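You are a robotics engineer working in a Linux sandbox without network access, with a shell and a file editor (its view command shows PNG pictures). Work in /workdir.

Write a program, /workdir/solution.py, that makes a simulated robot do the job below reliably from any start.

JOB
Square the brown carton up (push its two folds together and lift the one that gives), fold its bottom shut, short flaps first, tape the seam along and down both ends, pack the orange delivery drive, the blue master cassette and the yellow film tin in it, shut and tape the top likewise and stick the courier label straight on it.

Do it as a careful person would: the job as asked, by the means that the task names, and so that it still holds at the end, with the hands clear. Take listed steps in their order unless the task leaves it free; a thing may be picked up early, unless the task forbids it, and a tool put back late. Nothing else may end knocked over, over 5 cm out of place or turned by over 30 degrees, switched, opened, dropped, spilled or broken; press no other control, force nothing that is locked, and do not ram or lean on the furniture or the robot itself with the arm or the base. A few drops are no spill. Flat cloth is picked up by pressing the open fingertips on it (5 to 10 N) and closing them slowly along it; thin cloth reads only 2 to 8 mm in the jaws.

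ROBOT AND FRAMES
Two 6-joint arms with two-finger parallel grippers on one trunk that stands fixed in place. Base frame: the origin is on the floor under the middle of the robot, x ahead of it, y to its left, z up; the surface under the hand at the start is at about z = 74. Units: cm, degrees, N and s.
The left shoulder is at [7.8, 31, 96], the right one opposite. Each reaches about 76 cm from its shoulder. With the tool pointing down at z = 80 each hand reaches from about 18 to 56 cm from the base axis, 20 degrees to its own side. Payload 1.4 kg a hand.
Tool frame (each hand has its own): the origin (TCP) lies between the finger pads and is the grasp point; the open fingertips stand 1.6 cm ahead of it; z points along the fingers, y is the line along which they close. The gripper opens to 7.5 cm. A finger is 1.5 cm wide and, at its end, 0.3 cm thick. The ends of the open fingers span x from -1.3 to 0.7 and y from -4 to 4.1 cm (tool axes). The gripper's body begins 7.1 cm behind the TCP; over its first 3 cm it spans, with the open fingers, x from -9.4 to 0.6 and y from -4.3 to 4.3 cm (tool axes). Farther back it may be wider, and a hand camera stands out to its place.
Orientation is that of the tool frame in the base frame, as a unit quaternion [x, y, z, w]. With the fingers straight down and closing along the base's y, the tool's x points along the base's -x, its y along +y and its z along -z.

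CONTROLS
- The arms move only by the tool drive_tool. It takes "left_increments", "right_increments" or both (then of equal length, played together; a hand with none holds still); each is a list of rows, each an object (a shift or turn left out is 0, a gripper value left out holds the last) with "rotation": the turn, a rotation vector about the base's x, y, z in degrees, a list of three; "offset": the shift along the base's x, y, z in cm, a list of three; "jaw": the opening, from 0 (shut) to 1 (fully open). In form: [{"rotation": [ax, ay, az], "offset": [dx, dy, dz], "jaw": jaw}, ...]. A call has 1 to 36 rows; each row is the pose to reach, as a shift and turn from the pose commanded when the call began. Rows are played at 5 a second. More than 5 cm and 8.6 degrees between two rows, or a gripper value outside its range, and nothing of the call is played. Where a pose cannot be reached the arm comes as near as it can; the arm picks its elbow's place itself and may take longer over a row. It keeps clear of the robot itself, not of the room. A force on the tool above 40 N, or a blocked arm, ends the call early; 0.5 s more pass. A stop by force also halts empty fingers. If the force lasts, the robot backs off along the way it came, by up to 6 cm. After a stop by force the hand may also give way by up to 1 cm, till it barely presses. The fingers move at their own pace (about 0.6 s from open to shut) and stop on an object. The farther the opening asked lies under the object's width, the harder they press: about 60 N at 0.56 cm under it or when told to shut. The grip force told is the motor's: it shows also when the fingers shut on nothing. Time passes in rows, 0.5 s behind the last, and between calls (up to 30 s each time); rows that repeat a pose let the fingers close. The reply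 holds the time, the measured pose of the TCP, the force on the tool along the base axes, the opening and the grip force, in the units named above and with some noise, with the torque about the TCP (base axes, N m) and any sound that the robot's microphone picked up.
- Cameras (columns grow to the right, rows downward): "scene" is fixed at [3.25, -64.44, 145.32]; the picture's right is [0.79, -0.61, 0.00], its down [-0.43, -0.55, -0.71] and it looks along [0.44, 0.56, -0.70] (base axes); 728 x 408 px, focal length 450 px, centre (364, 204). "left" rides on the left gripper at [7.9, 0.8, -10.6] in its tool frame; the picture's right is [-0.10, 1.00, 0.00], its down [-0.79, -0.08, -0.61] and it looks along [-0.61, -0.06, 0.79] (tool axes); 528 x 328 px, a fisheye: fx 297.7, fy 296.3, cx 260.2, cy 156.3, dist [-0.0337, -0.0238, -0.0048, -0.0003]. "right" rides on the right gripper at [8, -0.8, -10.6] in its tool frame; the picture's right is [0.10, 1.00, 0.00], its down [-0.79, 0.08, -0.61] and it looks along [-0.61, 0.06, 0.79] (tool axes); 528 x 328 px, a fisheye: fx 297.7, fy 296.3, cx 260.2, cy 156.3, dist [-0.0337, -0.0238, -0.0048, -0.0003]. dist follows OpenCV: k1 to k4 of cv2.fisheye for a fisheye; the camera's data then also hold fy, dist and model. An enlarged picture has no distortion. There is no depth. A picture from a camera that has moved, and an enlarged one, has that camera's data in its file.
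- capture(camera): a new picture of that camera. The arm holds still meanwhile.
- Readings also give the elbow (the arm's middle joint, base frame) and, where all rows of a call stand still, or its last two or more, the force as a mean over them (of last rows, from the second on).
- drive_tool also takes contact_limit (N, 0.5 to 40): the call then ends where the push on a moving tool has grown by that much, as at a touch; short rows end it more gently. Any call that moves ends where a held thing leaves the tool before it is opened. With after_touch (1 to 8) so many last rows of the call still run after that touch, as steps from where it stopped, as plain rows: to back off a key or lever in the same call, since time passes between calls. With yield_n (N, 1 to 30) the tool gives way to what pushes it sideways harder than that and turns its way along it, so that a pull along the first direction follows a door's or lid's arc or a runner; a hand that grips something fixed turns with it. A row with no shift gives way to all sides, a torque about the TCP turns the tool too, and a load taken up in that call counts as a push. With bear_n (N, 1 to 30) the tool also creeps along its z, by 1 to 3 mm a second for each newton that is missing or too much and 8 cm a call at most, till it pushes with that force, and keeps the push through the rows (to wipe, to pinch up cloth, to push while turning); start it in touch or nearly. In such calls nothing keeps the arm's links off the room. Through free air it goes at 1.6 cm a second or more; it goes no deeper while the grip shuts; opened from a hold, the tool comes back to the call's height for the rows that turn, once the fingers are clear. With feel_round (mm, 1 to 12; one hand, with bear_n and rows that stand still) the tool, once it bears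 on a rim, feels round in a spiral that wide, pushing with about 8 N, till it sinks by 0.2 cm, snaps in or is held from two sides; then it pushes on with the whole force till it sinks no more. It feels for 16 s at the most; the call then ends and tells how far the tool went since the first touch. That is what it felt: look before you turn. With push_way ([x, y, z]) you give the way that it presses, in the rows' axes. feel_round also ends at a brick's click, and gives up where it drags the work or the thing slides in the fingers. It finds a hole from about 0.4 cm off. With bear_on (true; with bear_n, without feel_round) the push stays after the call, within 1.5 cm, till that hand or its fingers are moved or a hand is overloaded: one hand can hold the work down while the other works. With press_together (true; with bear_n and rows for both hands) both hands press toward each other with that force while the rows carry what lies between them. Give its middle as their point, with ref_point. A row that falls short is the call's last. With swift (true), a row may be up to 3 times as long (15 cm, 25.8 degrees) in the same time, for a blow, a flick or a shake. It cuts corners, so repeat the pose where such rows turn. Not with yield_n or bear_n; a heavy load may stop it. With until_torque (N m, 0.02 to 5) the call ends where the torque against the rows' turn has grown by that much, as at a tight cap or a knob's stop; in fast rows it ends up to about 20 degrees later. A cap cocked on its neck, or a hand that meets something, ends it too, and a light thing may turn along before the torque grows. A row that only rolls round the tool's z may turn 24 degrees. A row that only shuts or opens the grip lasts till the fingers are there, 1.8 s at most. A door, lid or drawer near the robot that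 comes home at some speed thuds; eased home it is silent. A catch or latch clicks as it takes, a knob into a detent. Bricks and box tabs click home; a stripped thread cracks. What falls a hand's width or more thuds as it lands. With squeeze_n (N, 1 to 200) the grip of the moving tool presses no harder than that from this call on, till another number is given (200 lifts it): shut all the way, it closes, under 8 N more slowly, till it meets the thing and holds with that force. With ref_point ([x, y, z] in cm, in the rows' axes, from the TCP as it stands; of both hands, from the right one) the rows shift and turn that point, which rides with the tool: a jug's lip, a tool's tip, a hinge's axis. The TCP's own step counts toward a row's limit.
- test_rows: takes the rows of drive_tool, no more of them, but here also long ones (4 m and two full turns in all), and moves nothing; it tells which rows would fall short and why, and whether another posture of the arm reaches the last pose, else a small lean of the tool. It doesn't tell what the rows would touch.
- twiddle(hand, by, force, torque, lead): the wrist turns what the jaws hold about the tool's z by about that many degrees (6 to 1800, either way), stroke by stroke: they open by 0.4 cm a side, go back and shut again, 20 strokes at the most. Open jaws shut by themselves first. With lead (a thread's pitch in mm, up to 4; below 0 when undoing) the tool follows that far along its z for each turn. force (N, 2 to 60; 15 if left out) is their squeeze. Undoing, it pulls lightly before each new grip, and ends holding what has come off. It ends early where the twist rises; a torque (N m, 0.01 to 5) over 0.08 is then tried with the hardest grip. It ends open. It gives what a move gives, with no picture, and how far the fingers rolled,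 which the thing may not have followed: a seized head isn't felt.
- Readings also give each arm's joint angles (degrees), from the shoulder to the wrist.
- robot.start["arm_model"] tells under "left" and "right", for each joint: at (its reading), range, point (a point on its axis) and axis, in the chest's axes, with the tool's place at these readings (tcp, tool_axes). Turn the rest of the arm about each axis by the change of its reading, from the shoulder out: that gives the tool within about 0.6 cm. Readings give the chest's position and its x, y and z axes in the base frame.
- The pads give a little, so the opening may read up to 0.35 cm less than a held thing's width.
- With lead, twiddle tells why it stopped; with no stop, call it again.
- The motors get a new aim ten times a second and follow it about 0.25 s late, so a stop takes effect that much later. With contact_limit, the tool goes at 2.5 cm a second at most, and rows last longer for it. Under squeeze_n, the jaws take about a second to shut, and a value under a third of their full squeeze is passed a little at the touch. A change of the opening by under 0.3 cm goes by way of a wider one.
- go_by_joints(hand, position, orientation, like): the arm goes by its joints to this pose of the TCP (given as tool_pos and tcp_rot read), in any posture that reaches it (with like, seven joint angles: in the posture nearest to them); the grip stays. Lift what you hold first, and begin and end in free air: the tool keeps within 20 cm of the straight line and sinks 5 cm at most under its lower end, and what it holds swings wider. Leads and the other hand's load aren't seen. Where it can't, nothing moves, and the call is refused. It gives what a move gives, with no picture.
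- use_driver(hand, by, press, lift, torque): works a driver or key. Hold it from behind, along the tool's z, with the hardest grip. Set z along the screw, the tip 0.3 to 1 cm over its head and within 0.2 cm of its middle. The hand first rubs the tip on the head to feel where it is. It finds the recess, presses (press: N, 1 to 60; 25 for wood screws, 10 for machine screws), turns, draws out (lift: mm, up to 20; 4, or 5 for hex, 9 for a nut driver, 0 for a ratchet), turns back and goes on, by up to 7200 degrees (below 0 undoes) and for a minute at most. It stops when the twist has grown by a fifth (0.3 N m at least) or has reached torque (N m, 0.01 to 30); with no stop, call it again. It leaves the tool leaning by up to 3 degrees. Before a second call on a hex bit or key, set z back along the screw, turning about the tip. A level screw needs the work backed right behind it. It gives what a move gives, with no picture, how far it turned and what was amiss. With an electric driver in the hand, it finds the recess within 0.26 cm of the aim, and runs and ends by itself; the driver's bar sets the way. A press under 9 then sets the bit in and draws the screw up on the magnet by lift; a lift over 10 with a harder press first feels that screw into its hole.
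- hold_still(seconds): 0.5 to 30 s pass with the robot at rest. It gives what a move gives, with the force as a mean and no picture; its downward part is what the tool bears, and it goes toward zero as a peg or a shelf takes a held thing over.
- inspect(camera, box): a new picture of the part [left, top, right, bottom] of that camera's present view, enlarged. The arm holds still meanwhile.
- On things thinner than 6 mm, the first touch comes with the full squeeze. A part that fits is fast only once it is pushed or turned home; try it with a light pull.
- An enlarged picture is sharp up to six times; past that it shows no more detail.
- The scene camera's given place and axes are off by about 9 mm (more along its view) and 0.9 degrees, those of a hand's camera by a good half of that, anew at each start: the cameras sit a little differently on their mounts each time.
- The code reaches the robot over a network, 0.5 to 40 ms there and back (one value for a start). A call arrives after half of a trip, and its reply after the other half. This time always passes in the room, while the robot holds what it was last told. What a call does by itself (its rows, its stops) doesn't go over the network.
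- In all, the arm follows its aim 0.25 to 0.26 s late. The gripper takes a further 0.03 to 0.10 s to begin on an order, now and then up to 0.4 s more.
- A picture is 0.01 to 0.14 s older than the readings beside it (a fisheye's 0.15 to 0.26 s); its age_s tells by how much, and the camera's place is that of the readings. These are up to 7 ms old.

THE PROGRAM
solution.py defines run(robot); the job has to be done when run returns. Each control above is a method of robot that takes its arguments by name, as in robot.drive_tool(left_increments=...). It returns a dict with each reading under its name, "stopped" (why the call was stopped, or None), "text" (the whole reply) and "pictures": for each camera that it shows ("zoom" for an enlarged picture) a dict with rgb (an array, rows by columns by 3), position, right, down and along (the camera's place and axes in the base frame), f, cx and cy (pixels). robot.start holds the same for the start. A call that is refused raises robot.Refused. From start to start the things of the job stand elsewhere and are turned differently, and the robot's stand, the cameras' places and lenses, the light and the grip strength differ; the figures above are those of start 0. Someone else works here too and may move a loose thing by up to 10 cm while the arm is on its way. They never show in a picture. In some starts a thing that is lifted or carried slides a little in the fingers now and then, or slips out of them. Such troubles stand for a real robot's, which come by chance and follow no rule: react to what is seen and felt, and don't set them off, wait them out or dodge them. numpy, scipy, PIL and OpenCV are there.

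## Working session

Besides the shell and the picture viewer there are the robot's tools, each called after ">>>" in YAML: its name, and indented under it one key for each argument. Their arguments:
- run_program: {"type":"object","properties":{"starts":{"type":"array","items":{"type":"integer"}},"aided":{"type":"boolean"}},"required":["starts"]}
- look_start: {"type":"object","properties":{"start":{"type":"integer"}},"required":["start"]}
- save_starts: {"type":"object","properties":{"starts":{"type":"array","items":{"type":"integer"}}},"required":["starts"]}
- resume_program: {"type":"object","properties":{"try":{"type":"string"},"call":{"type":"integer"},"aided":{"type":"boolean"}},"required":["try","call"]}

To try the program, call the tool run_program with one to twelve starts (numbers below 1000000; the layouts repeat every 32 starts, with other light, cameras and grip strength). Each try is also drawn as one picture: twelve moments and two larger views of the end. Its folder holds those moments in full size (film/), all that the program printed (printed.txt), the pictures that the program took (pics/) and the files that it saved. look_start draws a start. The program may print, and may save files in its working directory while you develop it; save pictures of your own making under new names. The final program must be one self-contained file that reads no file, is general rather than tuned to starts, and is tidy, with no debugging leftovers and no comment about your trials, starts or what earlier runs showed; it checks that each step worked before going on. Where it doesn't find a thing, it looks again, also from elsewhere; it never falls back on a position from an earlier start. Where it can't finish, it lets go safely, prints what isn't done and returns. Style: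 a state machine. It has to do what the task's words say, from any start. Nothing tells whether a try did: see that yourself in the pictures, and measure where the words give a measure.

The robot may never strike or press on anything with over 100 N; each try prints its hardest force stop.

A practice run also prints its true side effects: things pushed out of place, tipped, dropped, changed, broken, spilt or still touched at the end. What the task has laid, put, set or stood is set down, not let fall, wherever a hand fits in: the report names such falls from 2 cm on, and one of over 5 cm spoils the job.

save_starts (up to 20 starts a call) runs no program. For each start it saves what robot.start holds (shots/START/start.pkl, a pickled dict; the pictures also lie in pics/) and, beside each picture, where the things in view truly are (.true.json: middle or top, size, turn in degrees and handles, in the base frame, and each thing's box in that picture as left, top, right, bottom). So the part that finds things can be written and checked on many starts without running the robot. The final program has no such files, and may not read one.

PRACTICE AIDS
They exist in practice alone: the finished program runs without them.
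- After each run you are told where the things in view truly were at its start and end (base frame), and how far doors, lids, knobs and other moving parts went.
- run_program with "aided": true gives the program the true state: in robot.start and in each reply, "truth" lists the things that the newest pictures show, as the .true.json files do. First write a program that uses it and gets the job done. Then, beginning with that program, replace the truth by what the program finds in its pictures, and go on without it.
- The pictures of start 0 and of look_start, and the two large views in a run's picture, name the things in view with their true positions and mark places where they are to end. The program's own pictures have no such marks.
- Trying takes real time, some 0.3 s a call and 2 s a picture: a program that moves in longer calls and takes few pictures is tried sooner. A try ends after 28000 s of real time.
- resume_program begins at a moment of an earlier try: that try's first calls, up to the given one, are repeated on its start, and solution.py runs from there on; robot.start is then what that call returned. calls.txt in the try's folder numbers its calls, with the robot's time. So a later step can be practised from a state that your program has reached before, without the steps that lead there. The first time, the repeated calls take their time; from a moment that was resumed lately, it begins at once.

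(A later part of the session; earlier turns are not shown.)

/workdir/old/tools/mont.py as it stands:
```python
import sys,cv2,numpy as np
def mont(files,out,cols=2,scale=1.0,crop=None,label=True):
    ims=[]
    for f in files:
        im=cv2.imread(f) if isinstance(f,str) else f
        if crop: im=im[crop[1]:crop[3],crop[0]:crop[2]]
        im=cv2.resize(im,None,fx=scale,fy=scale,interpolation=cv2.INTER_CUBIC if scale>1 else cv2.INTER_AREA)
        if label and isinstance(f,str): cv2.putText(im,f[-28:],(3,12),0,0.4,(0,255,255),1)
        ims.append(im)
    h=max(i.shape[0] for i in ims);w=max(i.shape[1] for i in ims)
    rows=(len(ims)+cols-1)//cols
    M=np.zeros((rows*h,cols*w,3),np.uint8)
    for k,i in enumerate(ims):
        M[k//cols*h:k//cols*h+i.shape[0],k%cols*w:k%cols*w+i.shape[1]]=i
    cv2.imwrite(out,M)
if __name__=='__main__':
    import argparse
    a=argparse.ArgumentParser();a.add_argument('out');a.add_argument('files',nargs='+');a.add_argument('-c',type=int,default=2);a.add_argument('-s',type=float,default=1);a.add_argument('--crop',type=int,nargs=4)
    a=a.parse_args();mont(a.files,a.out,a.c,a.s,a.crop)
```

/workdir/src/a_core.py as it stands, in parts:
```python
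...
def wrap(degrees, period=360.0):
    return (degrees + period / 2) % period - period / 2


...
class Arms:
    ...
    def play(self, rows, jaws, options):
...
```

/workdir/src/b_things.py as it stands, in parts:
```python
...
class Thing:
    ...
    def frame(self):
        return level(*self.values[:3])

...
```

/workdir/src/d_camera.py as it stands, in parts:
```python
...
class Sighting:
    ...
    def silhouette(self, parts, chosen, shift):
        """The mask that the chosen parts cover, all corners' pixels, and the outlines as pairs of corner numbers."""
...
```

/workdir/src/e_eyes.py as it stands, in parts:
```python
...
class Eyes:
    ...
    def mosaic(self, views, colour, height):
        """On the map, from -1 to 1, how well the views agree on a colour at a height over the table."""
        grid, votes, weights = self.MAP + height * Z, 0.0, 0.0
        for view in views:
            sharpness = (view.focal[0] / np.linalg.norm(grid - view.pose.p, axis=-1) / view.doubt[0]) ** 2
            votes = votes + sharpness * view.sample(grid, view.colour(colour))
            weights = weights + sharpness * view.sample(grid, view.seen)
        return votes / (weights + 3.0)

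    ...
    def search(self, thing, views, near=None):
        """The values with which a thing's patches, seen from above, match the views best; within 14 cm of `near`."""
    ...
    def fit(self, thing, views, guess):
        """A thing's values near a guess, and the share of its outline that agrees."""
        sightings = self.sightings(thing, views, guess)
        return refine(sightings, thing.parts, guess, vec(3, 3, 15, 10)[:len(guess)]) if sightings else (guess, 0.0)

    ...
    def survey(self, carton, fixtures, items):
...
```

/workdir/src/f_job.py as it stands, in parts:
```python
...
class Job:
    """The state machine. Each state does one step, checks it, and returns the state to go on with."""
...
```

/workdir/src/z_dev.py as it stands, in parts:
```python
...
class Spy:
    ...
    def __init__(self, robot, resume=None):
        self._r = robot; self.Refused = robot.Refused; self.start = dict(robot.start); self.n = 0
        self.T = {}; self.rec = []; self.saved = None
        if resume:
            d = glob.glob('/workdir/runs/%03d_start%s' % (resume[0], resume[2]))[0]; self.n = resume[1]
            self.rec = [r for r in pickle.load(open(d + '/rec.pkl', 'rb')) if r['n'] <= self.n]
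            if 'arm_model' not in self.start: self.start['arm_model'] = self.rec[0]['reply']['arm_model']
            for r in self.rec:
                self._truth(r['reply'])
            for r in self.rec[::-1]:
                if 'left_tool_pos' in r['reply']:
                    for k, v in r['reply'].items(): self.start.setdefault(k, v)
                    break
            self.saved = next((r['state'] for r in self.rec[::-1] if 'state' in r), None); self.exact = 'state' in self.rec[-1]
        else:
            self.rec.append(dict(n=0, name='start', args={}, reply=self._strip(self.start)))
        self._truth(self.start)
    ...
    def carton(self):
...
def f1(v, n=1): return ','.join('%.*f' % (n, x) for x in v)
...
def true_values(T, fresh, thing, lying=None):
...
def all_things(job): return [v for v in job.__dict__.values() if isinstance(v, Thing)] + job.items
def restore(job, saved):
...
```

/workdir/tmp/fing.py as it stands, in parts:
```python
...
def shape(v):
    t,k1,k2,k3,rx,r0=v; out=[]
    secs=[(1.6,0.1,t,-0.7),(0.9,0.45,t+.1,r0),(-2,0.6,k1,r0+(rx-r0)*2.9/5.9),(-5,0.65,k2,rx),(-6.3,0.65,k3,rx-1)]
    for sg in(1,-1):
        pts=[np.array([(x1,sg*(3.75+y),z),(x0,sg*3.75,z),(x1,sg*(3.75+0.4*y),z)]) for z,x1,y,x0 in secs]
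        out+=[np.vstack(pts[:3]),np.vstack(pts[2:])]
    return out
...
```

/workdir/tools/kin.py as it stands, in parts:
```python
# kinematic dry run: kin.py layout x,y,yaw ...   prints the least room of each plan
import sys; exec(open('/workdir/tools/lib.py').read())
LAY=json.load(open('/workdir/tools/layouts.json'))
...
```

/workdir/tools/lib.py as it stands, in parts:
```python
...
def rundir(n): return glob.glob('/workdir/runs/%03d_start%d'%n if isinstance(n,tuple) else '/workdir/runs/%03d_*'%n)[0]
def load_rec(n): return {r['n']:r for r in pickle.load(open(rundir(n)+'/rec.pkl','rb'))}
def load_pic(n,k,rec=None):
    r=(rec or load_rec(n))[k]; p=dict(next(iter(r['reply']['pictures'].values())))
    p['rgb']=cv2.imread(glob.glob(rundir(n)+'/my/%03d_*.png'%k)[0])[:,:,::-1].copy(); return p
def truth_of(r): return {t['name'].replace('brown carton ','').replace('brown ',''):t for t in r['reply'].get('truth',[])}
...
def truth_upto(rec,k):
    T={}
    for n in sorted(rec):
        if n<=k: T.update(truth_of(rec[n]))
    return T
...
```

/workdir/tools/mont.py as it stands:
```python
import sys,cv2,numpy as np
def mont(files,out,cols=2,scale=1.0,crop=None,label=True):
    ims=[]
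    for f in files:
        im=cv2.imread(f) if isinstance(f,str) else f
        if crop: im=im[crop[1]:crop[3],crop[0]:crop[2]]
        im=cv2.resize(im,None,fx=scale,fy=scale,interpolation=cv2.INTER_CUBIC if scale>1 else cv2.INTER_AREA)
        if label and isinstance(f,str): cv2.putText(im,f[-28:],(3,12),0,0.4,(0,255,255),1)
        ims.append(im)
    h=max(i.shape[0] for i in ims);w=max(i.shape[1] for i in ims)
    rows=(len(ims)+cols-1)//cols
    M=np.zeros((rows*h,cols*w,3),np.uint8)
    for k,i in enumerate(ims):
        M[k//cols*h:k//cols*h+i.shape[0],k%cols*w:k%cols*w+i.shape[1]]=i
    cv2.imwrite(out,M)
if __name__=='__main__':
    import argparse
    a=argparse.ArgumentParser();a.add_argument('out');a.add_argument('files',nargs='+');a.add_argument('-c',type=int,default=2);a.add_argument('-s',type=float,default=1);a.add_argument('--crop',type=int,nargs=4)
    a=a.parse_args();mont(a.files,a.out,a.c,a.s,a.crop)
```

>>> run_program:
  starts: [0,2,5,8,10,11]
  aided: true

```text
start 0: the program ran to its end; ended at 45 s after 47 calls; force stops 0; side effects: none; picture: runs/051_start0/film.png
truly, at the start (base frame, cm): brown carton middle [39.5, -16.2, 74.2], turned -121.0 degrees; orange delivery drive middle [34.5, 9.1, 75.0], turned -132.0 degrees; brown carton inside top [35.9, -14.0, 80.8], turned -121.0 degrees; blue master cassette middle [55.0, -1.7, 74.8], turned 68.0 degrees; yellow film tin middle [45.7, 2.4, 75.0], turned -41.0 degrees; courier label middle [58.1, 12.9, 81.5], turned -97.0 degrees; brown carton left wall middle [41.3, -13.2, 74.8], turned to 2.0 degrees (shut 90.0, open 0.0); brown carton back wall middle [32.8, -27.3, 75.0], turned to 178.0 degrees (shut 90.0, open 0.0); brown carton front top flap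 middle [46.5, -20.4, 74.2], turned to 0.0 degrees (shut 90.0, open 0.0); brown carton left top flap middle [48.0, -17.2, 74.8], turned to 0.0 degrees (shut 90.0, open 0.0); brown carton front bottom flap middle [32.6, -12.0, 74.2], turned to 0.0 degrees (shut 90.0, open 0.0); yellow t-shirt middle [47.8, 56.3, 77.2], its own corners (two of the hem, then the upper outer ends) [[45.4, 53.6, 74.1], [46.4, 59.4, 74.1], [44.9, 65.4, 74.1], [52.4, 51.6, 74.1]], the middle of its top edge [49.0, 58.0, 79.8], 20% lying open; brown carton left bottom flap middle [34.7, -9.2, 74.8], turned to 0.0 degrees (shut 90.0, open 0.0); brown carton back top flap middle [39.8, -31.5, 75.0], turned to 0.0 degrees (shut 90.0, open 0.0); brown carton back bottom flap middle [25.9, -23.1, 75.0], turned to 0.0 degrees (shut 90.0, open 0.0); brown carton right wall middle [31.0, -30.4, 74.4], turned to 2.0 degrees (shut 90.0, open 0.0)
truly, at the end (base frame, cm): brown carton middle [39.5, -16.2, 74.2], turned -121.0 degrees; orange delivery drive middle [34.5, 9.1, 75.0], turned -132.0 degrees; brown carton inside top [35.9, -14.0, 80.8], turned -121.0 degrees; blue master cassette middle [55.0, -1.7, 74.8], turned 68.0 degrees; yellow film tin middle [45.7, 2.4, 75.0], turned -41.0 degrees; courier label middle [58.1, 12.9, 81.5], turned -97.0 degrees; label feeder middle [61.4, 12.5, 77.7], turned -97.0 degrees; brown carton left wall middle [41.3, -13.2, 74.8], turned to 2.0 degrees (shut 90.0, open 0.0); brown carton left bottom flap middle [34.7, -9.2, 74.8], turned to 0.0 degrees (shut 90.0, open 0.0); brown carton left top flap middle [48.0, -17.2, 74.8], turned to 0.0 degrees (shut 90.0, open 0.0); brown carton right wall middle [31.0, -30.4, 74.4], turned to 2.0 degrees (shut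 90.0, open 0.0); brown carton front bottom flap middle [32.6, -12.0, 74.2], turned to 0.0 degrees (shut 90.0, open 0.0); brown carton back wall middle [32.8, -27.3, 75.0], turned to 178.0 degrees (shut 90.0, open 0.0); brown carton right top flap middle [37.7, -34.3, 74.4], turned to -0.0 degrees (shut 90.0, open 0.0); brown carton back top flap middle [39.8, -31.5, 75.0], turned to 0.0 degrees (shut 90.0, open 0.0); brown carton right bottom flap middle [24.4, -26.4, 74.4], turned to -0.0 degrees (shut 90.0, open 0.0)
truly, parts that move: brown carton left wall turns from 90 (shut) to 0 (open) degrees: 2 at the start, 2 to 2 on the way, 2 at the end; brown carton back wall turns from 90 (shut) to 0 (open) degrees: 178 at the start, 178 to 178 on the way, 178 at the end; brown carton front top flap turns from 90 (shut) to 0 (open) degrees: 0 at the start, 0 to 0 on the way, 0 at the end; brown carton left top flap turns from 90 (shut) to 0 (open) degrees: 0 at the start, 0 to 0 on the way, 0 at the end; brown carton front bottom flap turns from 90 (shut) to 0 (open) degrees: 0 at the start, 0 to 0 on the way, 0 at the end; brown carton left bottom flap turns from 90 (shut) to 0 (open) degrees: 0 at the start, 0 to 0 on the way, 0 at the end; brown carton back top flap turns from 90 (shut) to 0 (open) degrees: 0 at the start, 0 to 0 on the way, 0 at the end; brown carton back bottom flap turns from 90 (shut) to 0 (open) degrees: 0 at the start, 0 to 0 on the way, 0 at the end

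start 2: the program ran to its end; ended at 44 s after 47 calls; force stops 0; side effects: none; picture: runs/051_start2/film.png
truly, at the start (base frame, cm): brown carton middle [39.4, -21.0, 74.2], turned -83.0 degrees; orange delivery drive middle [31.7, -2.7, 75.0], turned -84.0 degrees; brown carton inside top [35.2, -21.5, 80.8], turned -83.0 degrees; blue master cassette middle [40.3, -2.5, 74.8], turned -101.0 degrees; yellow film tin middle [49.2, -4.3, 75.0], turned 149.0 degrees; courier label middle [57.5, 8.2, 81.5], turned -79.0 degrees; brown carton left bottom flap middle [31.3, -18.4, 74.8], turned to 0.0 degrees (shut 90.0, open 0.0); brown carton front bottom flap middle [31.3, -22.0, 74.2], turned to 0.0 degrees (shut 90.0, open 0.0); brown carton left wall middle [39.0, -17.5, 74.8], turned to 2.0 degrees (shut 90.0, open 0.0); brown carton back bottom flap middle [32.8, -34.9, 75.0], turned to 0.0 degrees (shut 90.0, open 0.0); brown carton left top flap middle [46.7, -16.6, 74.8], turned to 0.0 degrees (shut 90.0, open 0.0); brown carton back wall middle [40.9, -33.9, 75.0], turned to 178.0 degrees (shut 90.0, open 0.0); brown carton front top flap middle [47.5, -20.1, 74.2], turned to 0.0 degrees (shut 90.0, open 0.0); yellow t-shirt middle [47.8, 46.3, 77.2], its own corners (two of the hem, then the upper outer ends) [[45.4, 43.6, 74.1], [46.4, 49.4, 74.1], [44.9, 55.4, 74.1], [52.4, 41.6, 74.1]], the middle of its top edge [49.0, 48.0, 79.8], 20% lying open; brown carton back top flap middle [49.0, -33.0, 75.0], turned to 0.0 degrees (shut 90.0, open 0.0); carton leaflet middle [71.7, -25.0, 87.3], turned -88.0 degrees
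truly, at the end (base frame, cm): brown carton middle [39.4, -21.0, 74.2], turned -83.0 degrees; orange delivery drive middle [31.7, -2.7, 75.0], turned -84.0 degrees; brown carton inside top [35.2, -21.5, 80.8], turned -83.0 degrees; blue master cassette middle [40.3, -2.5, 74.8], turned -101.0 degrees; yellow film tin middle [49.2, -4.3, 75.0], turned 149.0 degrees; courier label middle [57.5, 8.2, 81.5], turned -79.0 degrees; brown carton left wall middle [39.0, -17.5, 74.8], turned to 2.0 degrees (shut 90.0, open 0.0); brown carton left bottom flap middle [31.3, -18.4, 74.8], turned to 0.0 degrees (shut 90.0, open 0.0); brown carton left top flap middle [46.7, -16.6, 74.8], turned to 0.0 degrees (shut 90.0, open 0.0); brown carton back bottom flap middle [32.8, -34.9, 75.0], turned to 0.0 degrees (shut 90.0, open 0.0); brown carton front bottom flap middle [31.3, -22.0, 74.2], turned to 0.0 degrees (shut 90.0, open 0.0); red tape gun middle [42.5, -56.6, 76.9], turned 2.0 degrees; brown carton front top flap middle [47.5, -20.1, 74.2], turned to 0.0 degrees (shut 90.0, open 0.0); label feeder middle [60.8, 8.8, 77.7], turned -79.0 degrees; brown carton back wall middle [40.9, -33.9, 75.0], turned to 178.0 degrees (shut 90.0, open 0.0); brown carton back top flap middle [49.0, -33.0, 75.0], turned to 0.0 degrees (shut 90.0, open 0.0)
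truly, parts that move: brown carton left bottom flap turns from 90 (shut) to 0 (open) degrees: 0 at the start, 0 to 0 on the way, 0 at the end; brown carton front bottom flap turns from 90 (shut) to 0 (open) degrees: 0 at the start, 0 to 0 on the way, 0 at the end; brown carton left wall turns from 90 (shut) to 0 (open) degrees: 2 at the start, 2 to 2 on the way, 2 at the end; brown carton back bottom flap turns from 90 (shut) to 0 (open) degrees: 0 at the start, 0 to 0 on the way, 0 at the end; brown carton left top flap turns from 90 (shut) to 0 (open) degrees: 0 at the start, 0 to 0 on the way, 0 at the end; brown carton back wall turns from 90 (shut) to 0 (open) degrees: 178 at the start, 178 to 178 on the way, 178 at the end; brown carton front top flap turns from 90 (shut) to 0 (open) degrees: 0 at the start, 0 to 0 on the way, 0 at the end; brown carton back top flap turns from 90 (shut) to 0 (open) degrees: 0 at the start, 0 to 0 on the way, 0 at the end

start 5: the program ran to its end; ended at 43 s after 47 calls; force stops 0; side effects: none; picture: runs/051_start5/film.png
truly, at the start (base frame, cm): orange delivery drive middle [38.9, 9.4, 75.0], turned 58.0 degrees; brown carton inside top [47.9, -6.2, 80.8], turned -93.0 degrees; blue master cassette middle [40.5, 21.5, 74.8], turned -37.0 degrees; yellow film tin middle [53.3, 9.1, 75.0], turned 163.0 degrees; courier label middle [62.1, 20.7, 81.5], turned -57.0 degrees; brown carton front bottom flap middle [44.0, -6.0, 74.2], turned to 0.0 degrees (shut 90.0, open 0.0); brown carton left bottom flap middle [44.6, -2.5, 74.8], turned to 0.0 degrees (shut 90.0, open 0.0); brown carton back bottom flap middle [43.3, -19.0, 75.0], turned to 0.0 degrees (shut 90.0, open 0.0); brown carton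 right bottom flap middle [43.5, -22.5, 74.4], turned to -0.0 degrees (shut 90.0, open 0.0); brown carton left wall middle [52.3, -2.9, 74.8], turned to 2.0 degrees (shut 90.0, open 0.0); brown carton back wall middle [51.4, -19.4, 75.0], turned to 178.0 degrees (shut 90.0, open 0.0); brown carton left top flap middle [60.1, -3.3, 74.8], turned to 0.0 degrees (shut 90.0, open 0.0); brown carton front top flap middle [60.3, -6.9, 74.2], turned to 0.0 degrees (shut 90.0, open 0.0); brown carton back top flap middle [59.6, -19.8, 75.0], turned to 0.0 degrees (shut 90.0, open 0.0); brown carton right top flap middle [59.0, -23.3, 74.4], turned to -0.0 degrees (shut 90.0, open 0.0); red tape gun middle [48.1, -37.0, 76.9], turned 1.0 degrees
truly, at the end (base frame, cm): orange delivery drive middle [38.9, 9.4, 75.0], turned 58.0 degrees; brown carton inside top [47.9, -6.2, 80.8], turned -93.0 degrees; blue master cassette middle [40.5, 21.5, 74.8], turned -37.0 degrees; yellow film tin middle [53.3, 9.1, 75.0], turned 163.0 degrees; courier label middle [62.1, 20.7, 81.5], turned -57.0 degrees; red tape gun middle [48.1, -37.0, 76.9], turned 1.0 degrees; brown carton right bottom flap middle [43.5, -22.5, 74.4], turned to -0.0 degrees (shut 90.0, open 0.0); brown carton back bottom flap middle [43.3, -19.0, 75.0], turned to 0.0 degrees (shut 90.0, open 0.0); brown carton left bottom flap middle [44.6, -2.5, 74.8], turned to 0.0 degrees (shut 90.0, open 0.0); brown carton back wall middle [51.4, -19.4, 75.0], turned to 178.0 degrees (shut 90.0, open 0.0); label feeder middle [64.8, 22.5, 77.7], turned -57.0 degrees; brown carton front bottom flap middle [44.0, -6.0, 74.2], turned to 0.0 degrees (shut 90.0, open 0.0); brown carton left wall middle [52.3, -2.9, 74.8], turned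 to 2.0 degrees (shut 90.0, open 0.0); brown carton right top flap middle [59.0, -23.3, 74.4], turned to -0.0 degrees (shut 90.0, open 0.0); brown carton back top flap middle [59.6, -19.8, 75.0], turned to 0.0 degrees (shut 90.0, open 0.0); brown carton left top flap middle [60.1, -3.3, 74.8], turned to 0.0 degrees (shut 90.0, open 0.0)
truly, parts that move: brown carton front bottom flap turns from 90 (shut) to 0 (open) degrees: 0 at the start, 0 to 0 on the way, 0 at the end; brown carton left bottom flap turns from 90 (shut) to 0 (open) degrees: 0 at the start, 0 to 0 on the way, 0 at the end; brown carton back bottom flap turns from 90 (shut) to 0 (open) degrees: 0 at the start, 0 to 0 on the way, 0 at the end; brown carton right bottom flap turns from 90 (shut) to 0 (open) degrees: -0 at the start, -0 to -0 on the way, -0 at the end; brown carton left wall turns from 90 (shut) to 0 (open) degrees: 2 at the start, 2 to 2 on the way, 2 at the end; brown carton back wall turns from 90 (shut) to 0 (open) degrees: 178 at the start, 178 to 178 on the way, 178 at the end; brown carton left top flap turns from 90 (shut) to 0 (open) degrees: 0 at the start, 0 to 0 on the way, 0 at the end; brown carton front top flap turns from 90 (shut) to 0 (open) degrees: 0 at the start, 0 to 0 on the way, 0 at the end

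start 8: the program ran to its end; ended at 44 s after 47 calls; force stops 0; side effects: none; picture: runs/051_start8/film.png
truly, at the start (base frame, cm): brown carton middle [50.8, -12.1, 74.2], turned -113.0 degrees; orange delivery drive middle [47.9, 9.6, 75.0], turned -103.0 degrees; brown carton inside top [46.9, -10.5, 80.8], turned -113.0 degrees; blue master cassette middle [60.4, 19.3, 74.8], turned 157.0 degrees; yellow film tin middle [70.9, -5.2, 75.0], turned -121.0 degrees; courier label middle [76.5, 15.0, 81.5], turned -113.0 degrees; brown carton back bottom flap middle [38.2, -21.0, 75.0], turned to 0.0 degrees (shut 90.0, open 0.0); brown carton front bottom flap middle [43.3, -9.0, 74.2], turned to 0.0 degrees (shut 90.0, open 0.0); brown carton right bottom flap middle [37.2, -24.3, 74.4], turned to -0.0 degrees (shut 90.0, open 0.0); brown carton left bottom flap middle [45.0, -5.9, 74.8], turned to 0.0 degrees (shut 90.0, open 0.0); brown carton back wall middle [45.7, -24.1, 75.0], turned to 178.0 degrees (shut 90.0, open 0.0); brown carton left wall middle [52.1, -8.9, 74.8], turned to 2.0 degrees (shut 90.0, open 0.0); brown carton back top flap middle [53.2, -27.3, 75.0], turned to 0.0 degrees (shut 90.0, open 0.0); brown carton front top flap middle [58.3, -15.3, 74.2], turned to 0.0 degrees (shut 90.0, open 0.0); brown carton left top flap middle [59.3, -11.9, 74.8], turned to 0.0 degrees (shut 90.0, open 0.0); yellow t-shirt middle [62.8, 56.3, 77.2], its own corners (two of the hem, then the upper outer ends) [[60.4, 53.6, 74.1], [61.4, 59.4, 74.1], [59.9, 65.4, 74.1], [67.4, 51.6, 74.1]], the middle of its top edge [64.0, 58.0, 79.8], 20% lying open
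truly, at the end (base frame, cm): brown carton middle [50.8, -12.1, 74.2], turned -113.0 degrees; orange delivery drive middle [47.9, 9.6, 75.0], turned -103.0 degrees; brown carton inside top [46.9, -10.5, 80.8], turned -113.0 degrees; blue master cassette middle [60.4, 19.3, 74.8], turned 157.0 degrees; yellow film tin middle [70.9, -5.2, 75.0], turned -121.0 degrees; courier label middle [76.5, 15.0, 81.5], turned -113.0 degrees; brown carton right top flap middle [51.5, -30.4, 74.4], turned to -0.0 degrees (shut 90.0, open 0.0); brown carton right wall middle [44.4, -27.4, 74.4], turned to 2.0 degrees (shut 90.0, open 0.0); red tape gun middle [59.1, -45.0, 76.9], turned -1.0 degrees; brown carton back top flap middle [53.2, -27.3, 75.0], turned to 0.0 degrees (shut 90.0, open 0.0); brown carton back wall middle [45.7, -24.1, 75.0], turned to 178.0 degrees (shut 90.0, open 0.0); label feeder middle [79.5, 13.6, 77.7], turned -113.0 degrees; brown carton right bottom flap middle [37.2, -24.3, 74.4], turned to -0.0 degrees (shut 90.0, open 0.0); brown carton left bottom flap middle [45.0, -5.9, 74.8], turned to 0.0 degrees (shut 90.0, open 0.0); brown carton back bottom flap middle [38.2, -21.0, 75.0], turned to 0.0 degrees (shut 90.0, open 0.0); brown carton left wall middle [52.1, -8.9, 74.8], turned to 2.0 degrees (shut 90.0, open 0.0)
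truly, parts that move: brown carton back bottom flap turns from 90 (shut) to 0 (open) degrees: 0 at the start, 0 to 0 on the way, 0 at the end; brown carton front bottom flap turns from 90 (shut) to 0 (open) degrees: 0 at the start, 0 to 0 on the way, 0 at the end; brown carton right bottom flap turns from 90 (shut) to 0 (open) degrees: -0 at the start, -0 to -0 on the way, -0 at the end; brown carton left bottom flap turns from 90 (shut) to 0 (open) degrees: 0 at the start, 0 to 0 on the way, 0 at the end; brown carton back wall turns from 90 (shut) to 0 (open) degrees: 178 at the start, 178 to 178 on the way, 178 at the end; brown carton left wall turns from 90 (shut) to 0 (open) degrees: 2 at the start, 2 to 2 on the way, 2 at the end; brown carton back top flap turns from 90 (shut) to 0 (open) degrees: 0 at the start, 0 to 0 on the way, 0 at the end; brown carton front top flap turns from 90 (shut) to 0 (open) degrees: 0 at the start, 0 to 0 on the way, 0 at the end

start 10: the program ran to its end; ended at 45 s after 47 calls; force stops 0; side effects: none; picture: runs/051_start10/film.png
truly, at the start (base frame, cm): brown carton middle [42.6, -16.1, 74.2], turned -70.0 degrees; orange delivery drive middle [39.6, 14.1, 75.0], turned -82.0 degrees; brown carton inside top [38.6, -17.5, 80.8], turned -70.0 degrees; blue master cassette middle [52.8, 25.6, 74.8], turned -83.0 degrees; yellow film tin middle [35.1, 1.7, 75.0], turned 42.0 degrees; courier label middle [56.1, 7.6, 81.5], turned -92.0 degrees; brown carton left bottom flap middle [34.1, -15.4, 74.8], turned to 0.0 degrees (shut 90.0, open 0.0); brown carton front bottom flap middle [34.9, -18.8, 74.2], turned to 0.0 degrees (shut 90.0, open 0.0); brown carton left wall middle [41.4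, -12.8, 74.8], turned to 2.0 degrees (shut 90.0, open 0.0); brown carton back bottom flap middle [39.3, -31.0, 75.0], turned to 0.0 degrees (shut 90.0, open 0.0); brown carton back wall middle [46.9, -28.3, 75.0], turned to 178.0 degrees (shut 90.0, open 0.0); brown carton left top flap middle [48.7, -10.2, 74.8], turned to 0.0 degrees (shut 90.0, open 0.0); brown carton front top flap middle [50.2, -13.3, 74.2], turned to 0.0 degrees (shut 90.0, open 0.0); brown carton back top flap middle [54.6, -25.6, 75.0], turned to 0.0 degrees (shut 90.0, open 0.0); red tape gun middle [45.9, -45.0, 76.9], turned 0.0 degrees; yellow t-shirt middle [52.8, 56.3, 77.2], its own corners (two of the hem, then the upper outer ends) [[50.4, 53.6, 74.1], [51.4, 59.4, 74.1], [49.9, 65.4, 74.1], [57.4, 51.6, 74.1]], the middle of its top edge [54.0, 58.0, 79.8], 20% lying open
truly, at the end (base frame, cm): brown carton middle [42.6, -16.1, 74.2], turned -70.0 degrees; orange delivery drive middle [39.6, 14.1, 75.0], turned -82.0 degrees; brown carton inside top [38.6, -17.5, 80.8], turned -70.0 degrees; blue master cassette middle [52.8, 25.6, 74.8], turned -83.0 degrees; yellow film tin middle [35.1, 1.7, 75.0], turned 42.0 degrees; courier label middle [56.1, 7.6, 81.5], turned -92.0 degrees; brown carton back bottom flap middle [39.3, -31.0, 75.0], turned to 0.0 degrees (shut 90.0, open 0.0); label feeder middle [59.4, 7.5, 77.7], turned -92.0 degrees; red tape gun middle [45.9, -45.0, 76.9], turned 0.0 degrees; brown carton back wall middle [46.9, -28.3, 75.0], turned to 178.0 degrees (shut 90.0, open 0.0); brown carton front bottom flap middle [34.9, -18.8, 74.2], turned to 0.0 degrees (shut 90.0, open 0.0); yellow t-shirt middle [52.8, 56.3, 77.2], its own corners (two of the hem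, then the upper outer ends) [[50.4, 53.6, 74.1], [51.4, 59.4, 74.1], [49.9, 65.4, 74.1], [57.4, 51.6, 74.1]], the middle of its top edge [54.0, 58.0, 79.8], 20% lying open; brown carton left bottom flap middle [34.1, -15.4, 74.8], turned to 0.0 degrees (shut 90.0, open 0.0); brown carton back top flap middle [54.6, -25.6, 75.0], turned to 0.0 degrees (shut 90.0, open 0.0); brown carton left wall middle [41.4, -12.8, 74.8], turned to 2.0 degrees (shut 90.0, open 0.0); brown carton front top flap middle [50.2, -13.3, 74.2], turned to 0.0 degrees (shut 90.0, open 0.0)
truly, parts that move: brown carton left bottom flap turns from 90 (shut) to 0 (open) degrees: 0 at the start, 0 to 0 on the way, 0 at the end; brown carton front bottom flap turns from 90 (shut) to 0 (open) degrees: 0 at the start, 0 to 0 on the way, 0 at the end; brown carton left wall turns from 90 (shut) to 0 (open) degrees: 2 at the start, 2 to 2 on the way, 2 at the end; brown carton back bottom flap turns from 90 (shut) to 0 (open) degrees: 0 at the start, 0 to 0 on the way, 0 at the end; brown carton back wall turns from 90 (shut) to 0 (open) degrees: 178 at the start, 178 to 178 on the way, 178 at the end; brown carton left top flap turns from 90 (shut) to 0 (open) degrees: 0 at the start, 0 to 0 on the way, 0 at the end; brown carton front top flap turns from 90 (shut) to 0 (open) degrees: 0 at the start, 0 to 0 on the way, 0 at the end; brown carton back top flap turns from 90 (shut) to 0 (open) degrees: 0 at the start, 0 to 0 on the way, 0 at the end

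start 11: the program ran to its end; ended at 44 s after 47 calls; force stops 0; side effects: none; picture: runs/051_start11/film.png
truly, at the start (base frame, cm): brown carton middle [41.5, -15.3, 74.2], turned -105.0 degrees; orange delivery drive middle [35.2, 14.0, 75.0], turned -151.0 degrees; brown carton inside top [37.5, -14.3, 80.8], turned -105.0 degrees; blue master cassette middle [47.7, 6.1, 74.8], turned -114.0 degrees; yellow film tin middle [41.0, 24.3, 75.0], turned -63.0 degrees; courier label middle [62.8, 13.0, 81.5], turned -50.0 degrees; brown carton back bottom flap middle [30.4, -25.8, 75.0], turned to 0.0 degrees (shut 90.0, open 0.0); brown carton front bottom flap middle [33.7, -13.3, 74.2], turned to 0.0 degrees (shut 90.0, open 0.0); brown carton back wall middle [38.3, -27.9, 75.0], turned to 178.0 degrees (shut 90.0, open 0.0); brown carton left bottom flap middle [34.9, -10.0, 74.8], turned to 0.0 degrees (shut 90.0, open 0.0); brown carton left wall middle [42.4, -11.9, 74.8], turned to 2.0 degrees (shut 90.0, open 0.0); brown carton right bottom flap middle [29.9, -29.3, 74.4], turned to -0.0 degrees (shut 90.0, open 0.0); brown carton right wall middle [37.4, -31.3, 74.4], turned to 2.0 degrees (shut 90.0, open 0.0); brown carton back top flap middle [46.1, -29.9, 75.0], turned to 0.0 degrees (shut 90.0, open 0.0); brown carton front top flap middle [49.4, -17.4, 74.2], turned to 0.0 degrees (shut 90.0, open 0.0); brown carton left top flap middle [49.9, -13.9, 74.8], turned to 0.0 degrees (shut 90.0, open 0.0)
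truly, at the end (base frame, cm): brown carton middle [41.5, -15.3, 74.2], turned -105.0 degrees; orange delivery drive middle [35.2, 14.0, 75.0], turned -151.0 degrees; brown carton inside top [37.5, -14.3, 80.8], turned -105.0 degrees; blue master cassette middle [47.7, 6.1, 74.8], turned -114.0 degrees; yellow film tin middle [41.0, 24.3, 75.0], turned -63.0 degrees; courier label middle [62.8, 13.0, 81.5], turned -50.0 degrees; brown carton left bottom flap middle [34.9, -10.0, 74.8], turned to 0.0 degrees (shut 90.0, open 0.0); brown carton left wall middle [42.4, -11.9, 74.8], turned to 2.0 degrees (shut 90.0, open 0.0); brown carton right wall middle [37.4, -31.3, 74.4], turned to 2.0 degrees (shut 90.0, open 0.0); brown carton back wall middle [38.3, -27.9, 75.0], turned to 178.0 degrees (shut 90.0, open 0.0); label feeder middle [65.3, 15.1, 77.7], turned -50.0 degrees; brown carton right bottom flap middle [29.9, -29.3, 74.4], turned to -0.0 degrees (shut 90.0, open 0.0); brown carton right top flap middle [44.9, -33.2, 74.4], turned to -0.0 degrees (shut 90.0, open 0.0); brown carton left top flap middle [49.9, -13.9, 74.8], turned to 0.0 degrees (shut 90.0, open 0.0); brown carton front bottom flap middle [33.7, -13.3, 74.2], turned to 0.0 degrees (shut 90.0, open 0.0); brown carton back bottom flap middle [30.4, -25.8, 75.0], turned to 0.0 degrees (shut 90.0, open 0.0)
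truly, parts that move: brown carton back bottom flap turns from 90 (shut) to 0 (open) degrees: 0 at the start, 0 to 0 on the way, 0 at the end; brown carton front bottom flap turns from 90 (shut) to 0 (open) degrees: 0 at the start, 0 to 0 on the way, 0 at the end; brown carton back wall turns from 90 (shut) to 0 (open) degrees: 178 at the start, 178 to 178 on the way, 178 at the end; brown carton left bottom flap turns from 90 (shut) to 0 (open) degrees: 0 at the start, 0 to 0 on the way, 0 at the end; brown carton left wall turns from 90 (shut) to 0 (open) degrees: 2 at the start, 2 to 2 on the way, 2 at the end; brown carton right bottom flap turns from 90 (shut) to 0 (open) degrees: -0 at the start, -0 to -0 on the way, -0 at the end; brown carton right wall turns from 90 (shut) to 0 (open) degrees: 2 at the start, 2 to 2 on the way, 2 at the end; brown carton back top flap turns from 90 (shut) to 0 (open) degrees: 0 at the start, 0 to 0 on the way, 0 at the end
```

```bash
cd /workdir; tail -n 5 runs/051*/log.txt | cut -c1-200
```

```text
==> runs/051_start0/log.txt <==
cpu5 share 0.91 [ 0.22 -1.09 -3.    0.  ] [ 0.94  0.34  0.52 -2.02  0.52  0.59] [-0.71  0.56  0.3   0.97  2.33  3.11]

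==> runs/051_start10/log.txt <==
cpu6 share 0.86 [-0.82 -0.6  -1.3   0.  ] [ 1.51 -0.06  0.37  0.12  0.52 -4.13] [-0.95  0.41  0.66  2.79 -0.48 -0.03]

==> runs/051_start11/log.txt <==
cpu5 share 0.91 [-0.29  1.06  2.29  0.  ] [-1.89  0.82  0.45  5.01  1.59  0.78] [ 0.69 -0.52  0.77 -0.75 -0.7   2.71]

==> runs/051_start2/log.txt <==
cpu5 share 0.98 [0.52 0.46 1.1  0.  ] [-1.18  0.79  0.16  1.61  1.76 -2.26] [ 0.29 -0.35  0.5  -1.61 -0.54 -0.08]

==> runs/051_start5/log.txt <==
cpu5 share 0.95 [ 0.1  -0.38 -0.28  0.  ] [-0.07  0.39  0.37  0.74  0.53  2.17] [-0.6   0.21  0.51  0.68  0.09  2.11]

==> runs/051_start8/log.txt <==
cpu5 share 0.81 [ 0.15  0.05 -0.14  0.  ] [-0.45  0.37  0.43  1.46  0.1  -1.89] [-0.32  0.02  0.24  0.23 -1.14 -3.22]
```

```bash
cd /workdir && cat > tools/play.py <<'E'
exec(open('/workdir/tools/lib.py').read())
class Play:
    """A recorded run: views by call number."""
    def __init__(s,run,st):
        s.key=(run,st); s.rec=load_rec(s.key); s.start=dict(s.rec[0]['reply']); d=rundir(s.key)
        s.start['pictures']={c:dict(p,rgb=cv2.imread(next(f for f in (d+'/my/000_%s.png'%c,'/workdir/shots/%d/pics/000_%s.png'%(st,c)) if os.path.exists(f)))[:,:,::-1].copy()) for c,p in s.start['pictures'].items()}
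        s.job=Job(s); s.E=s.job.eyes; s.A=s.job.arms; s.first=[s.E.view(c,p) for c,p in s.start['pictures'].items()]
        s.shots=[k for k,r in s.rec.items() if r['name'] in('capture','inspect')]; s.at=0
    def view(s,k):
        s.A.reading=next(s.rec[j]['reply'] for j in range(k,-1,-1) if j in s.rec and 'left_tool_pos' in s.rec[j]['reply'])
        return s.E.view(s.rec[k]['args']['camera'],load_pic(s.key,k,s.rec))
    def truth(s,thing,k=9999):
        T=truth_upto(s.rec,k); T['label0']=next(truth_of(r)['courier label'] for r in s.rec.values() if 'courier label' in truth_of(r))
        return true_values(T,set(truth_of(s.rec[k])) if k in s.rec else T,thing)
    def state(s,k):
        s.exact=True; return restore(s.job,next(s.rec[j]['state'] for j in range(k,-1,-1) if j in s.rec and 'state' in s.rec[j]))
    def feed(s):
        def look(cams):
            out=[s.view(k) for k in s.shots[s.at:s.at+len(cams)]]; s.at+=len(cams); return out
        s.E.look=look; s.job.pilot.go=lambda *a,**k:None
def show(s,parts,txt='',size=200):
    V=s.view; im=V.rgb[:,:,::-1].copy(); im[V.seen==0]//=2; k=size/im.shape[0]; im=cv2.resize(im,None,fx=k,fy=k,interpolation=cv2.INTER_AREA)
    for (_,ch),col in zip(s.patches,((0,255,0),(255,0,255))):
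        m=cv2.resize(s.silhouette(parts,ch,s.shift)[0],im.shape[1::-1]); cv2.drawContours(im,cv2.findContours(m,cv2.RETR_LIST,cv2.CHAIN_APPROX_NONE)[0],-1,col,1)
    cv2.putText(im,txt,(2,12),0,.45,(0,255,255)); return im
KEEP=[]; _refine=refine
def refine(sightings,shape,*a,**k):
    r=_refine(sightings,shape,*a,**k); KEEP.append((sightings,shape(r[0]),r[1])); return r
E
cat > tmp/t.py <<'E'
exec(open('/workdir/tools/play.py').read())
ims=[]
for st in (0,11,8):
    P=Play(51,st); P.feed(); P.E.survey(P.job.carton,[],[]); S,parts,sh=KEEP[-1]
    print(st,P.job.carton.values-P.truth(P.job.carton))
    for h,(s,_,a) in zip(('r','l'),KEEP[-4:-2]): print(' mount',s[0].shift,'%.2f'%a)
    if st==0:
      for s,k in zip(S,P.shots[5:]): print('  ',s.shift)
    ims+=[show(s,parts,'',180) for s in S]
mont(ims,'tmp/a.png',cols=8)
E
python3 tmp/t.py
```

```text
0 [ 0.19 -1.1  -2.95  0.  ]
 mount [ 0.22  0.07  0.22  0.02  0.03 -0.02] 0.94
 mount [-0.33 -0.22 -0.31 -0.06 -0.02  0.05] 0.86
   [-0.02  0.02  0.01 -0.08 -0.18 -0.05]
   [-0.11  0.12  0.01 -0.28  0.37 -0.04]
   [ 0.04  0.01  0.04 -0.01 -0.13 -0.07]
   [-0.01 -0.1   0.1  -0.05  0.01 -0.  ]
   [-0.06  0.05 -0.19 -0.11 -0.01  0.01]
   [ 0.01 -0.07 -0.1   0.17  0.08 -0.32]
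   [-0.09 -0.14 -0.07 -0.03  0.05 -0.1 ]
   [ 0.   -0.04 -0.11  0.14  0.03 -0.33]
11 [-0.3   1.07  2.32  0.  ]
 mount [-0.43  0.27  0.41  0.02  0.01 -0.03] 0.90
 mount [-0.6   0.9   0.41 -0.08 -0.02 -0.05] 0.89
8 [ 0.14  0.06 -0.15  0.  ]
 mount [-0.2  -0.01 -0.32  0.05 -0.04 -0.04] 0.89
 mount [ 0.59 -0.21 -0.31 -0.06  0.03  0.05] 0.98
```

View /workdir/tmp/a.png

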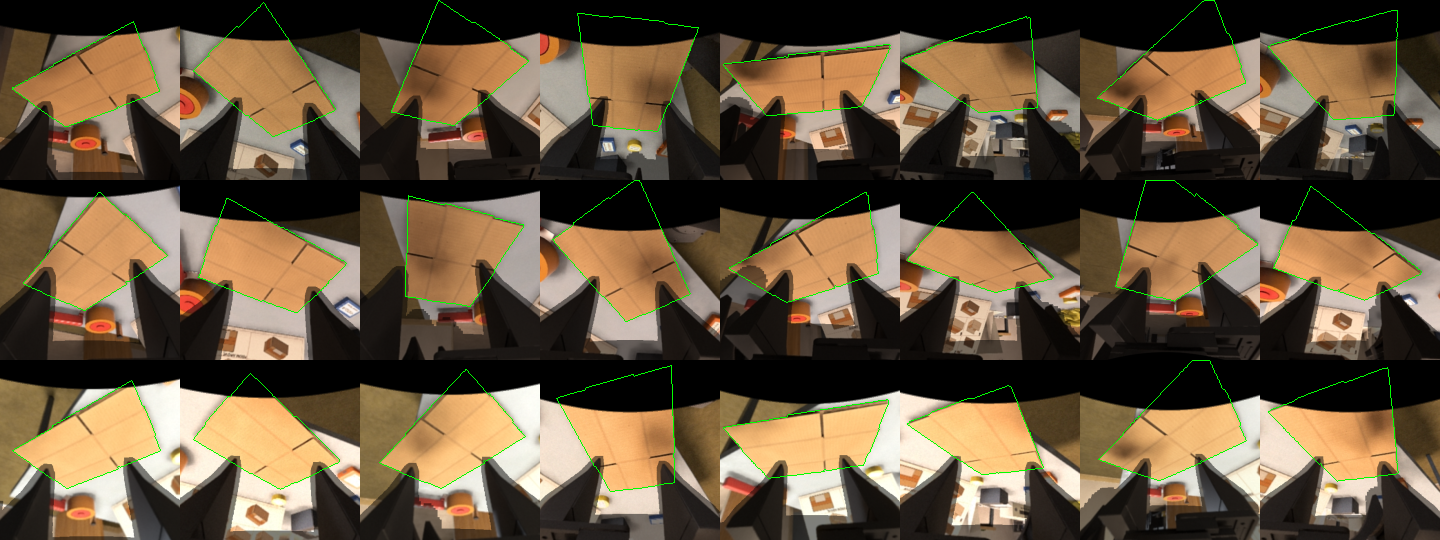

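```bash
cd /workdir && cat > tmp/t.py <<'E'
exec(open('/workdir/tools/play.py').read())
ims=[]
for st in (0,2,5,8,10,11):
    P=Play(51,st); P.feed(); V=P.E.survey(P.job.carton,[],[]); out=[]
    for t,k in zip(all_things(P.job)[1:],P.shots[P.at:]):
        g=P.E.search(t,V); tr=P.truth(t); t.values=tr.copy(); v=P.view(k); g2=P.E.search(t,[v],t.frame.p); val,sh=P.E.fit(t,[v],g2)
        e=lambda a:f1([*(a-tr)[:2],wrap((a-tr)[2],180 if t in P.job.items else 360)*(t.name!='film tin')])
        out.append('%s %s > %s %.2f'%(t.name.split()[1][:4],e(g),e(val),sh))
        if st in(2,5,8): ims.append(show(KEEP[-1][0][0],KEEP[-1][1],'',280))
    print(st,' | '.join(out))
mont(ims,'tmp/a.png',cols=5)
E
python3 tmp/t.py
```

```text
0 gun -0.6,-1.0,-6.0 > 0.0,-1.9,-2.5 0.80 | feed 8.4,47.6,49.0 > 4.3,7.2,176.2 0.14 | driv -16.0,-77.1,6.0 > -2.0,11.9,6.0 0.00 | tin 0.8,-1.4,0.0 > -0.2,13.6,-0.0 0.00 | cass 1.0,-1.8,-2.0 > 5.5,3.3,21.3 0.05
2 gun 1.6,0.6,-2.0 > 1.6,0.0,0.5 0.78 | feed -35.0,-74.2,-11.0 > -13.1,-0.1,169.1 0.08 | driv 0.3,0.2,-6.0 > 0.8,11.7,-60.0 0.00 | tin 48.8,46.8,0.0 > -4.8,4.2,-0.0 0.08 | cass 48.2,41.0,-79.0 > 10.8,2.2,-19.5 0.02
5 gun 0.5,-0.4,-7.0 > 0.3,-0.9,-0.8 0.87 | feed -0.6,1.8,141.0 > -10.2,-0.8,-78.0 0.12 | driv 0.1,-0.4,2.0 > -9.5,4.1,31.9 0.02 | tin 0.2,-0.1,0.0 > 5.7,4.9,0.0 0.00 | cass 0.0,0.0,-5.0 > 5.5,7.5,55.0 0.00
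8 gun 0.5,-0.3,-5.0 > 0.7,-0.4,0.2 0.82 | feed -3.0,47.0,23.0 > -14.7,-1.5,-1.9 0.09 | driv -0.4,-0.1,1.0 > -6.9,10.9,13.0 0.00 | tin -0.4,-0.3,-0.0 > -9.9,9.7,-0.0 0.00 | cass -0.9,0.7,-1.0 > 4.6,-11.3,83.0 0.00
10 gun -1.3,-0.4,-6.0 > -1.0,-1.3,84.0 0.46 | feed 8.4,54.4,2.0 > 12.2,7.7,81.8 0.00 | driv 28.4,7.9,-8.0 > -8.3,2.1,-46.4 0.06 | tin 32.4,18.3,-0.0 > 6.9,3.3,0.0 0.00 | cass -0.8,-0.6,-7.0 > 5.7,7.4,35.0 0.00
11 gun 1.2,1.7,-1.0 > 0.9,1.0,-2.3 0.58 | feed -44.8,-66.5,-118.0 > -10.5,9.1,172.3 0.06 | driv 46.3,24.0,-5.0 > 11.3,3.0,73.0 0.00 | tin -16.5,-79.8,0.0 > 2.0,-8.3,-0.0 0.00 | cass -23.2,-63.1,12.0 > -11.7,-1.1,-24.0 0.00
```

View /workdir/tmp/a.png

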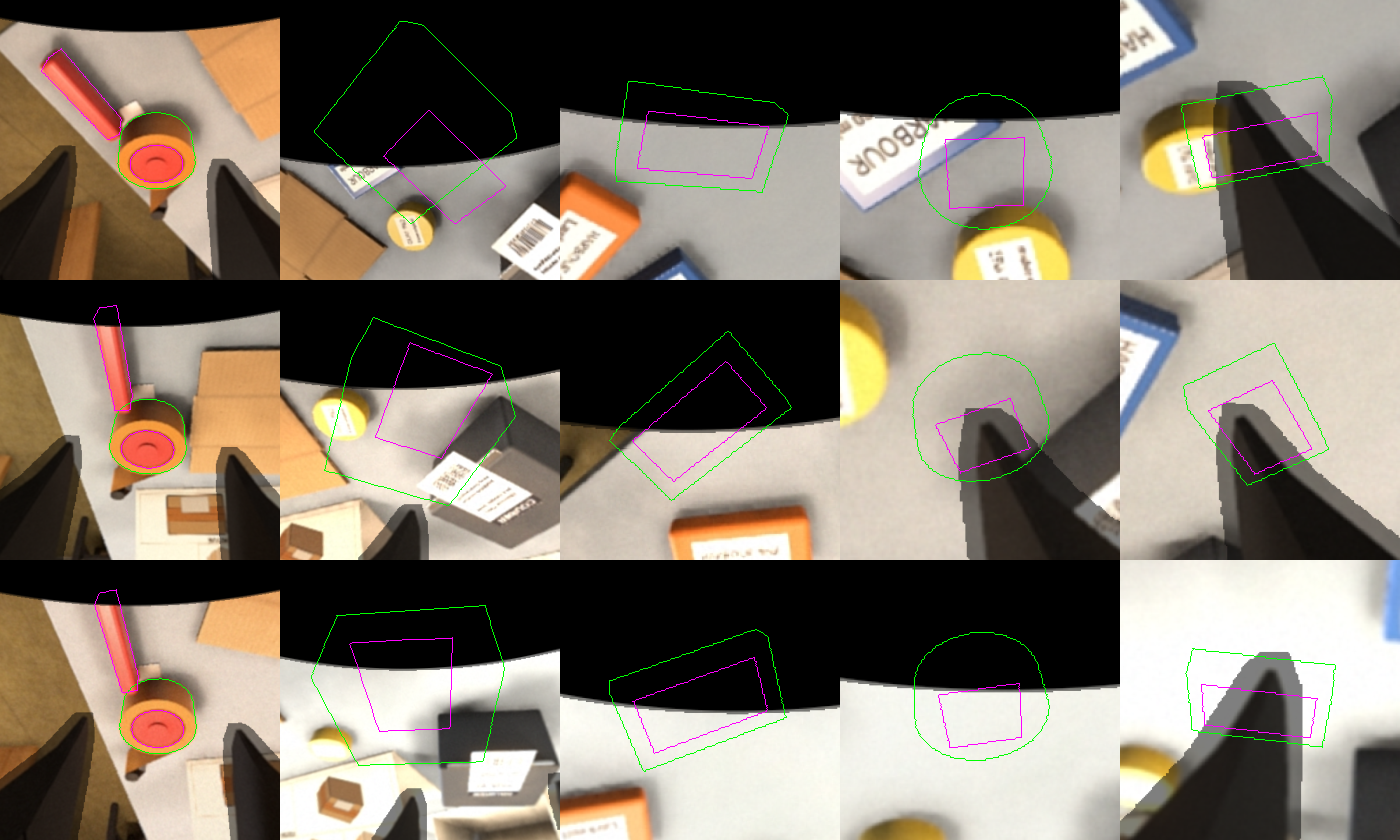

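```bash
cd /workdir && sed -i 's/view.sample(grid, view.seen)$/view.sample(grid, view.seen.astype(np.float32))/' src/e_eyes.py && python3 tmp/t.py
```

```text
0 gun -0.6,-1.0,-6.0 > 0.0,-1.9,-2.5 0.80 | feed 21.4,44.6,169.0 > 12.4,1.1,86.9 0.09 | driv 1.5,-1.1,0.0 > 0.3,-0.6,-3.2 0.36 | tin 0.8,-1.4,0.0 > 0.1,-0.6,0.0 0.37 | cass 1.0,-1.8,-2.0 > 0.6,-1.1,-2.5 0.99
2 gun 1.6,0.6,-2.0 > 1.6,0.0,0.5 0.78 | feed 17.0,43.8,139.0 > -3.6,11.7,-157.5 0.06 | driv 0.3,0.2,-6.0 > 0.1,0.2,1.5 0.64 | tin 0.3,0.8,0.0 > 0.3,1.1,0.0 0.45 | cass 0.2,0.5,-1.0 > 0.1,0.6,0.6 0.63
5 gun 0.5,-0.4,-7.0 > 0.3,-0.9,-0.8 0.87 | feed 21.4,33.8,129.0 > -2.1,0.1,58.6 0.08 | driv 0.1,-0.4,2.0 > 0.1,0.0,1.1 0.49 | tin 0.2,-0.1,0.0 > 0.1,-0.1,0.0 0.50 | cass 0.0,0.0,-5.0 > -0.1,0.1,-0.1 0.76
8 gun 0.5,-0.3,-5.0 > 0.6,-0.4,-5.3 0.60 | feed 17.0,37.0,-157.0 > -1.6,1.1,177.9 0.23 | driv -0.4,-0.1,1.0 > -0.3,0.9,-0.1 0.27 | tin -0.4,-0.3,-0.0 > -1.2,0.6,-0.0 0.15 | cass -0.9,0.7,-1.0 > -0.3,0.5,0.8 0.77
10 gun -1.3,-0.4,-6.0 > -1.0,-1.2,-7.2 0.52 | feed 26.4,43.4,-166.0 > -10.1,-1.8,79.4 0.13 | driv -0.6,-0.1,-8.0 > -1.1,0.3,5.5 0.19 | tin 62.9,33.8,-0.0 > -1.8,0.3,-0.0 0.12 | cass -0.8,-0.6,-7.0 > 0.1,-0.6,-1.7 0.94
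11 gun 1.2,1.7,-1.0 > 0.9,1.0,-2.3 0.58 | feed 17.2,39.5,122.0 > -0.7,2.6,91.5 0.03 | driv -1.7,1.0,13.0 > -1.2,0.7,2.0 0.67 | tin -2.0,1.7,0.0 > -1.8,1.6,0.0 0.57 | cass -1.2,1.4,0.0 > -1.1,1.4,3.3 0.88
```

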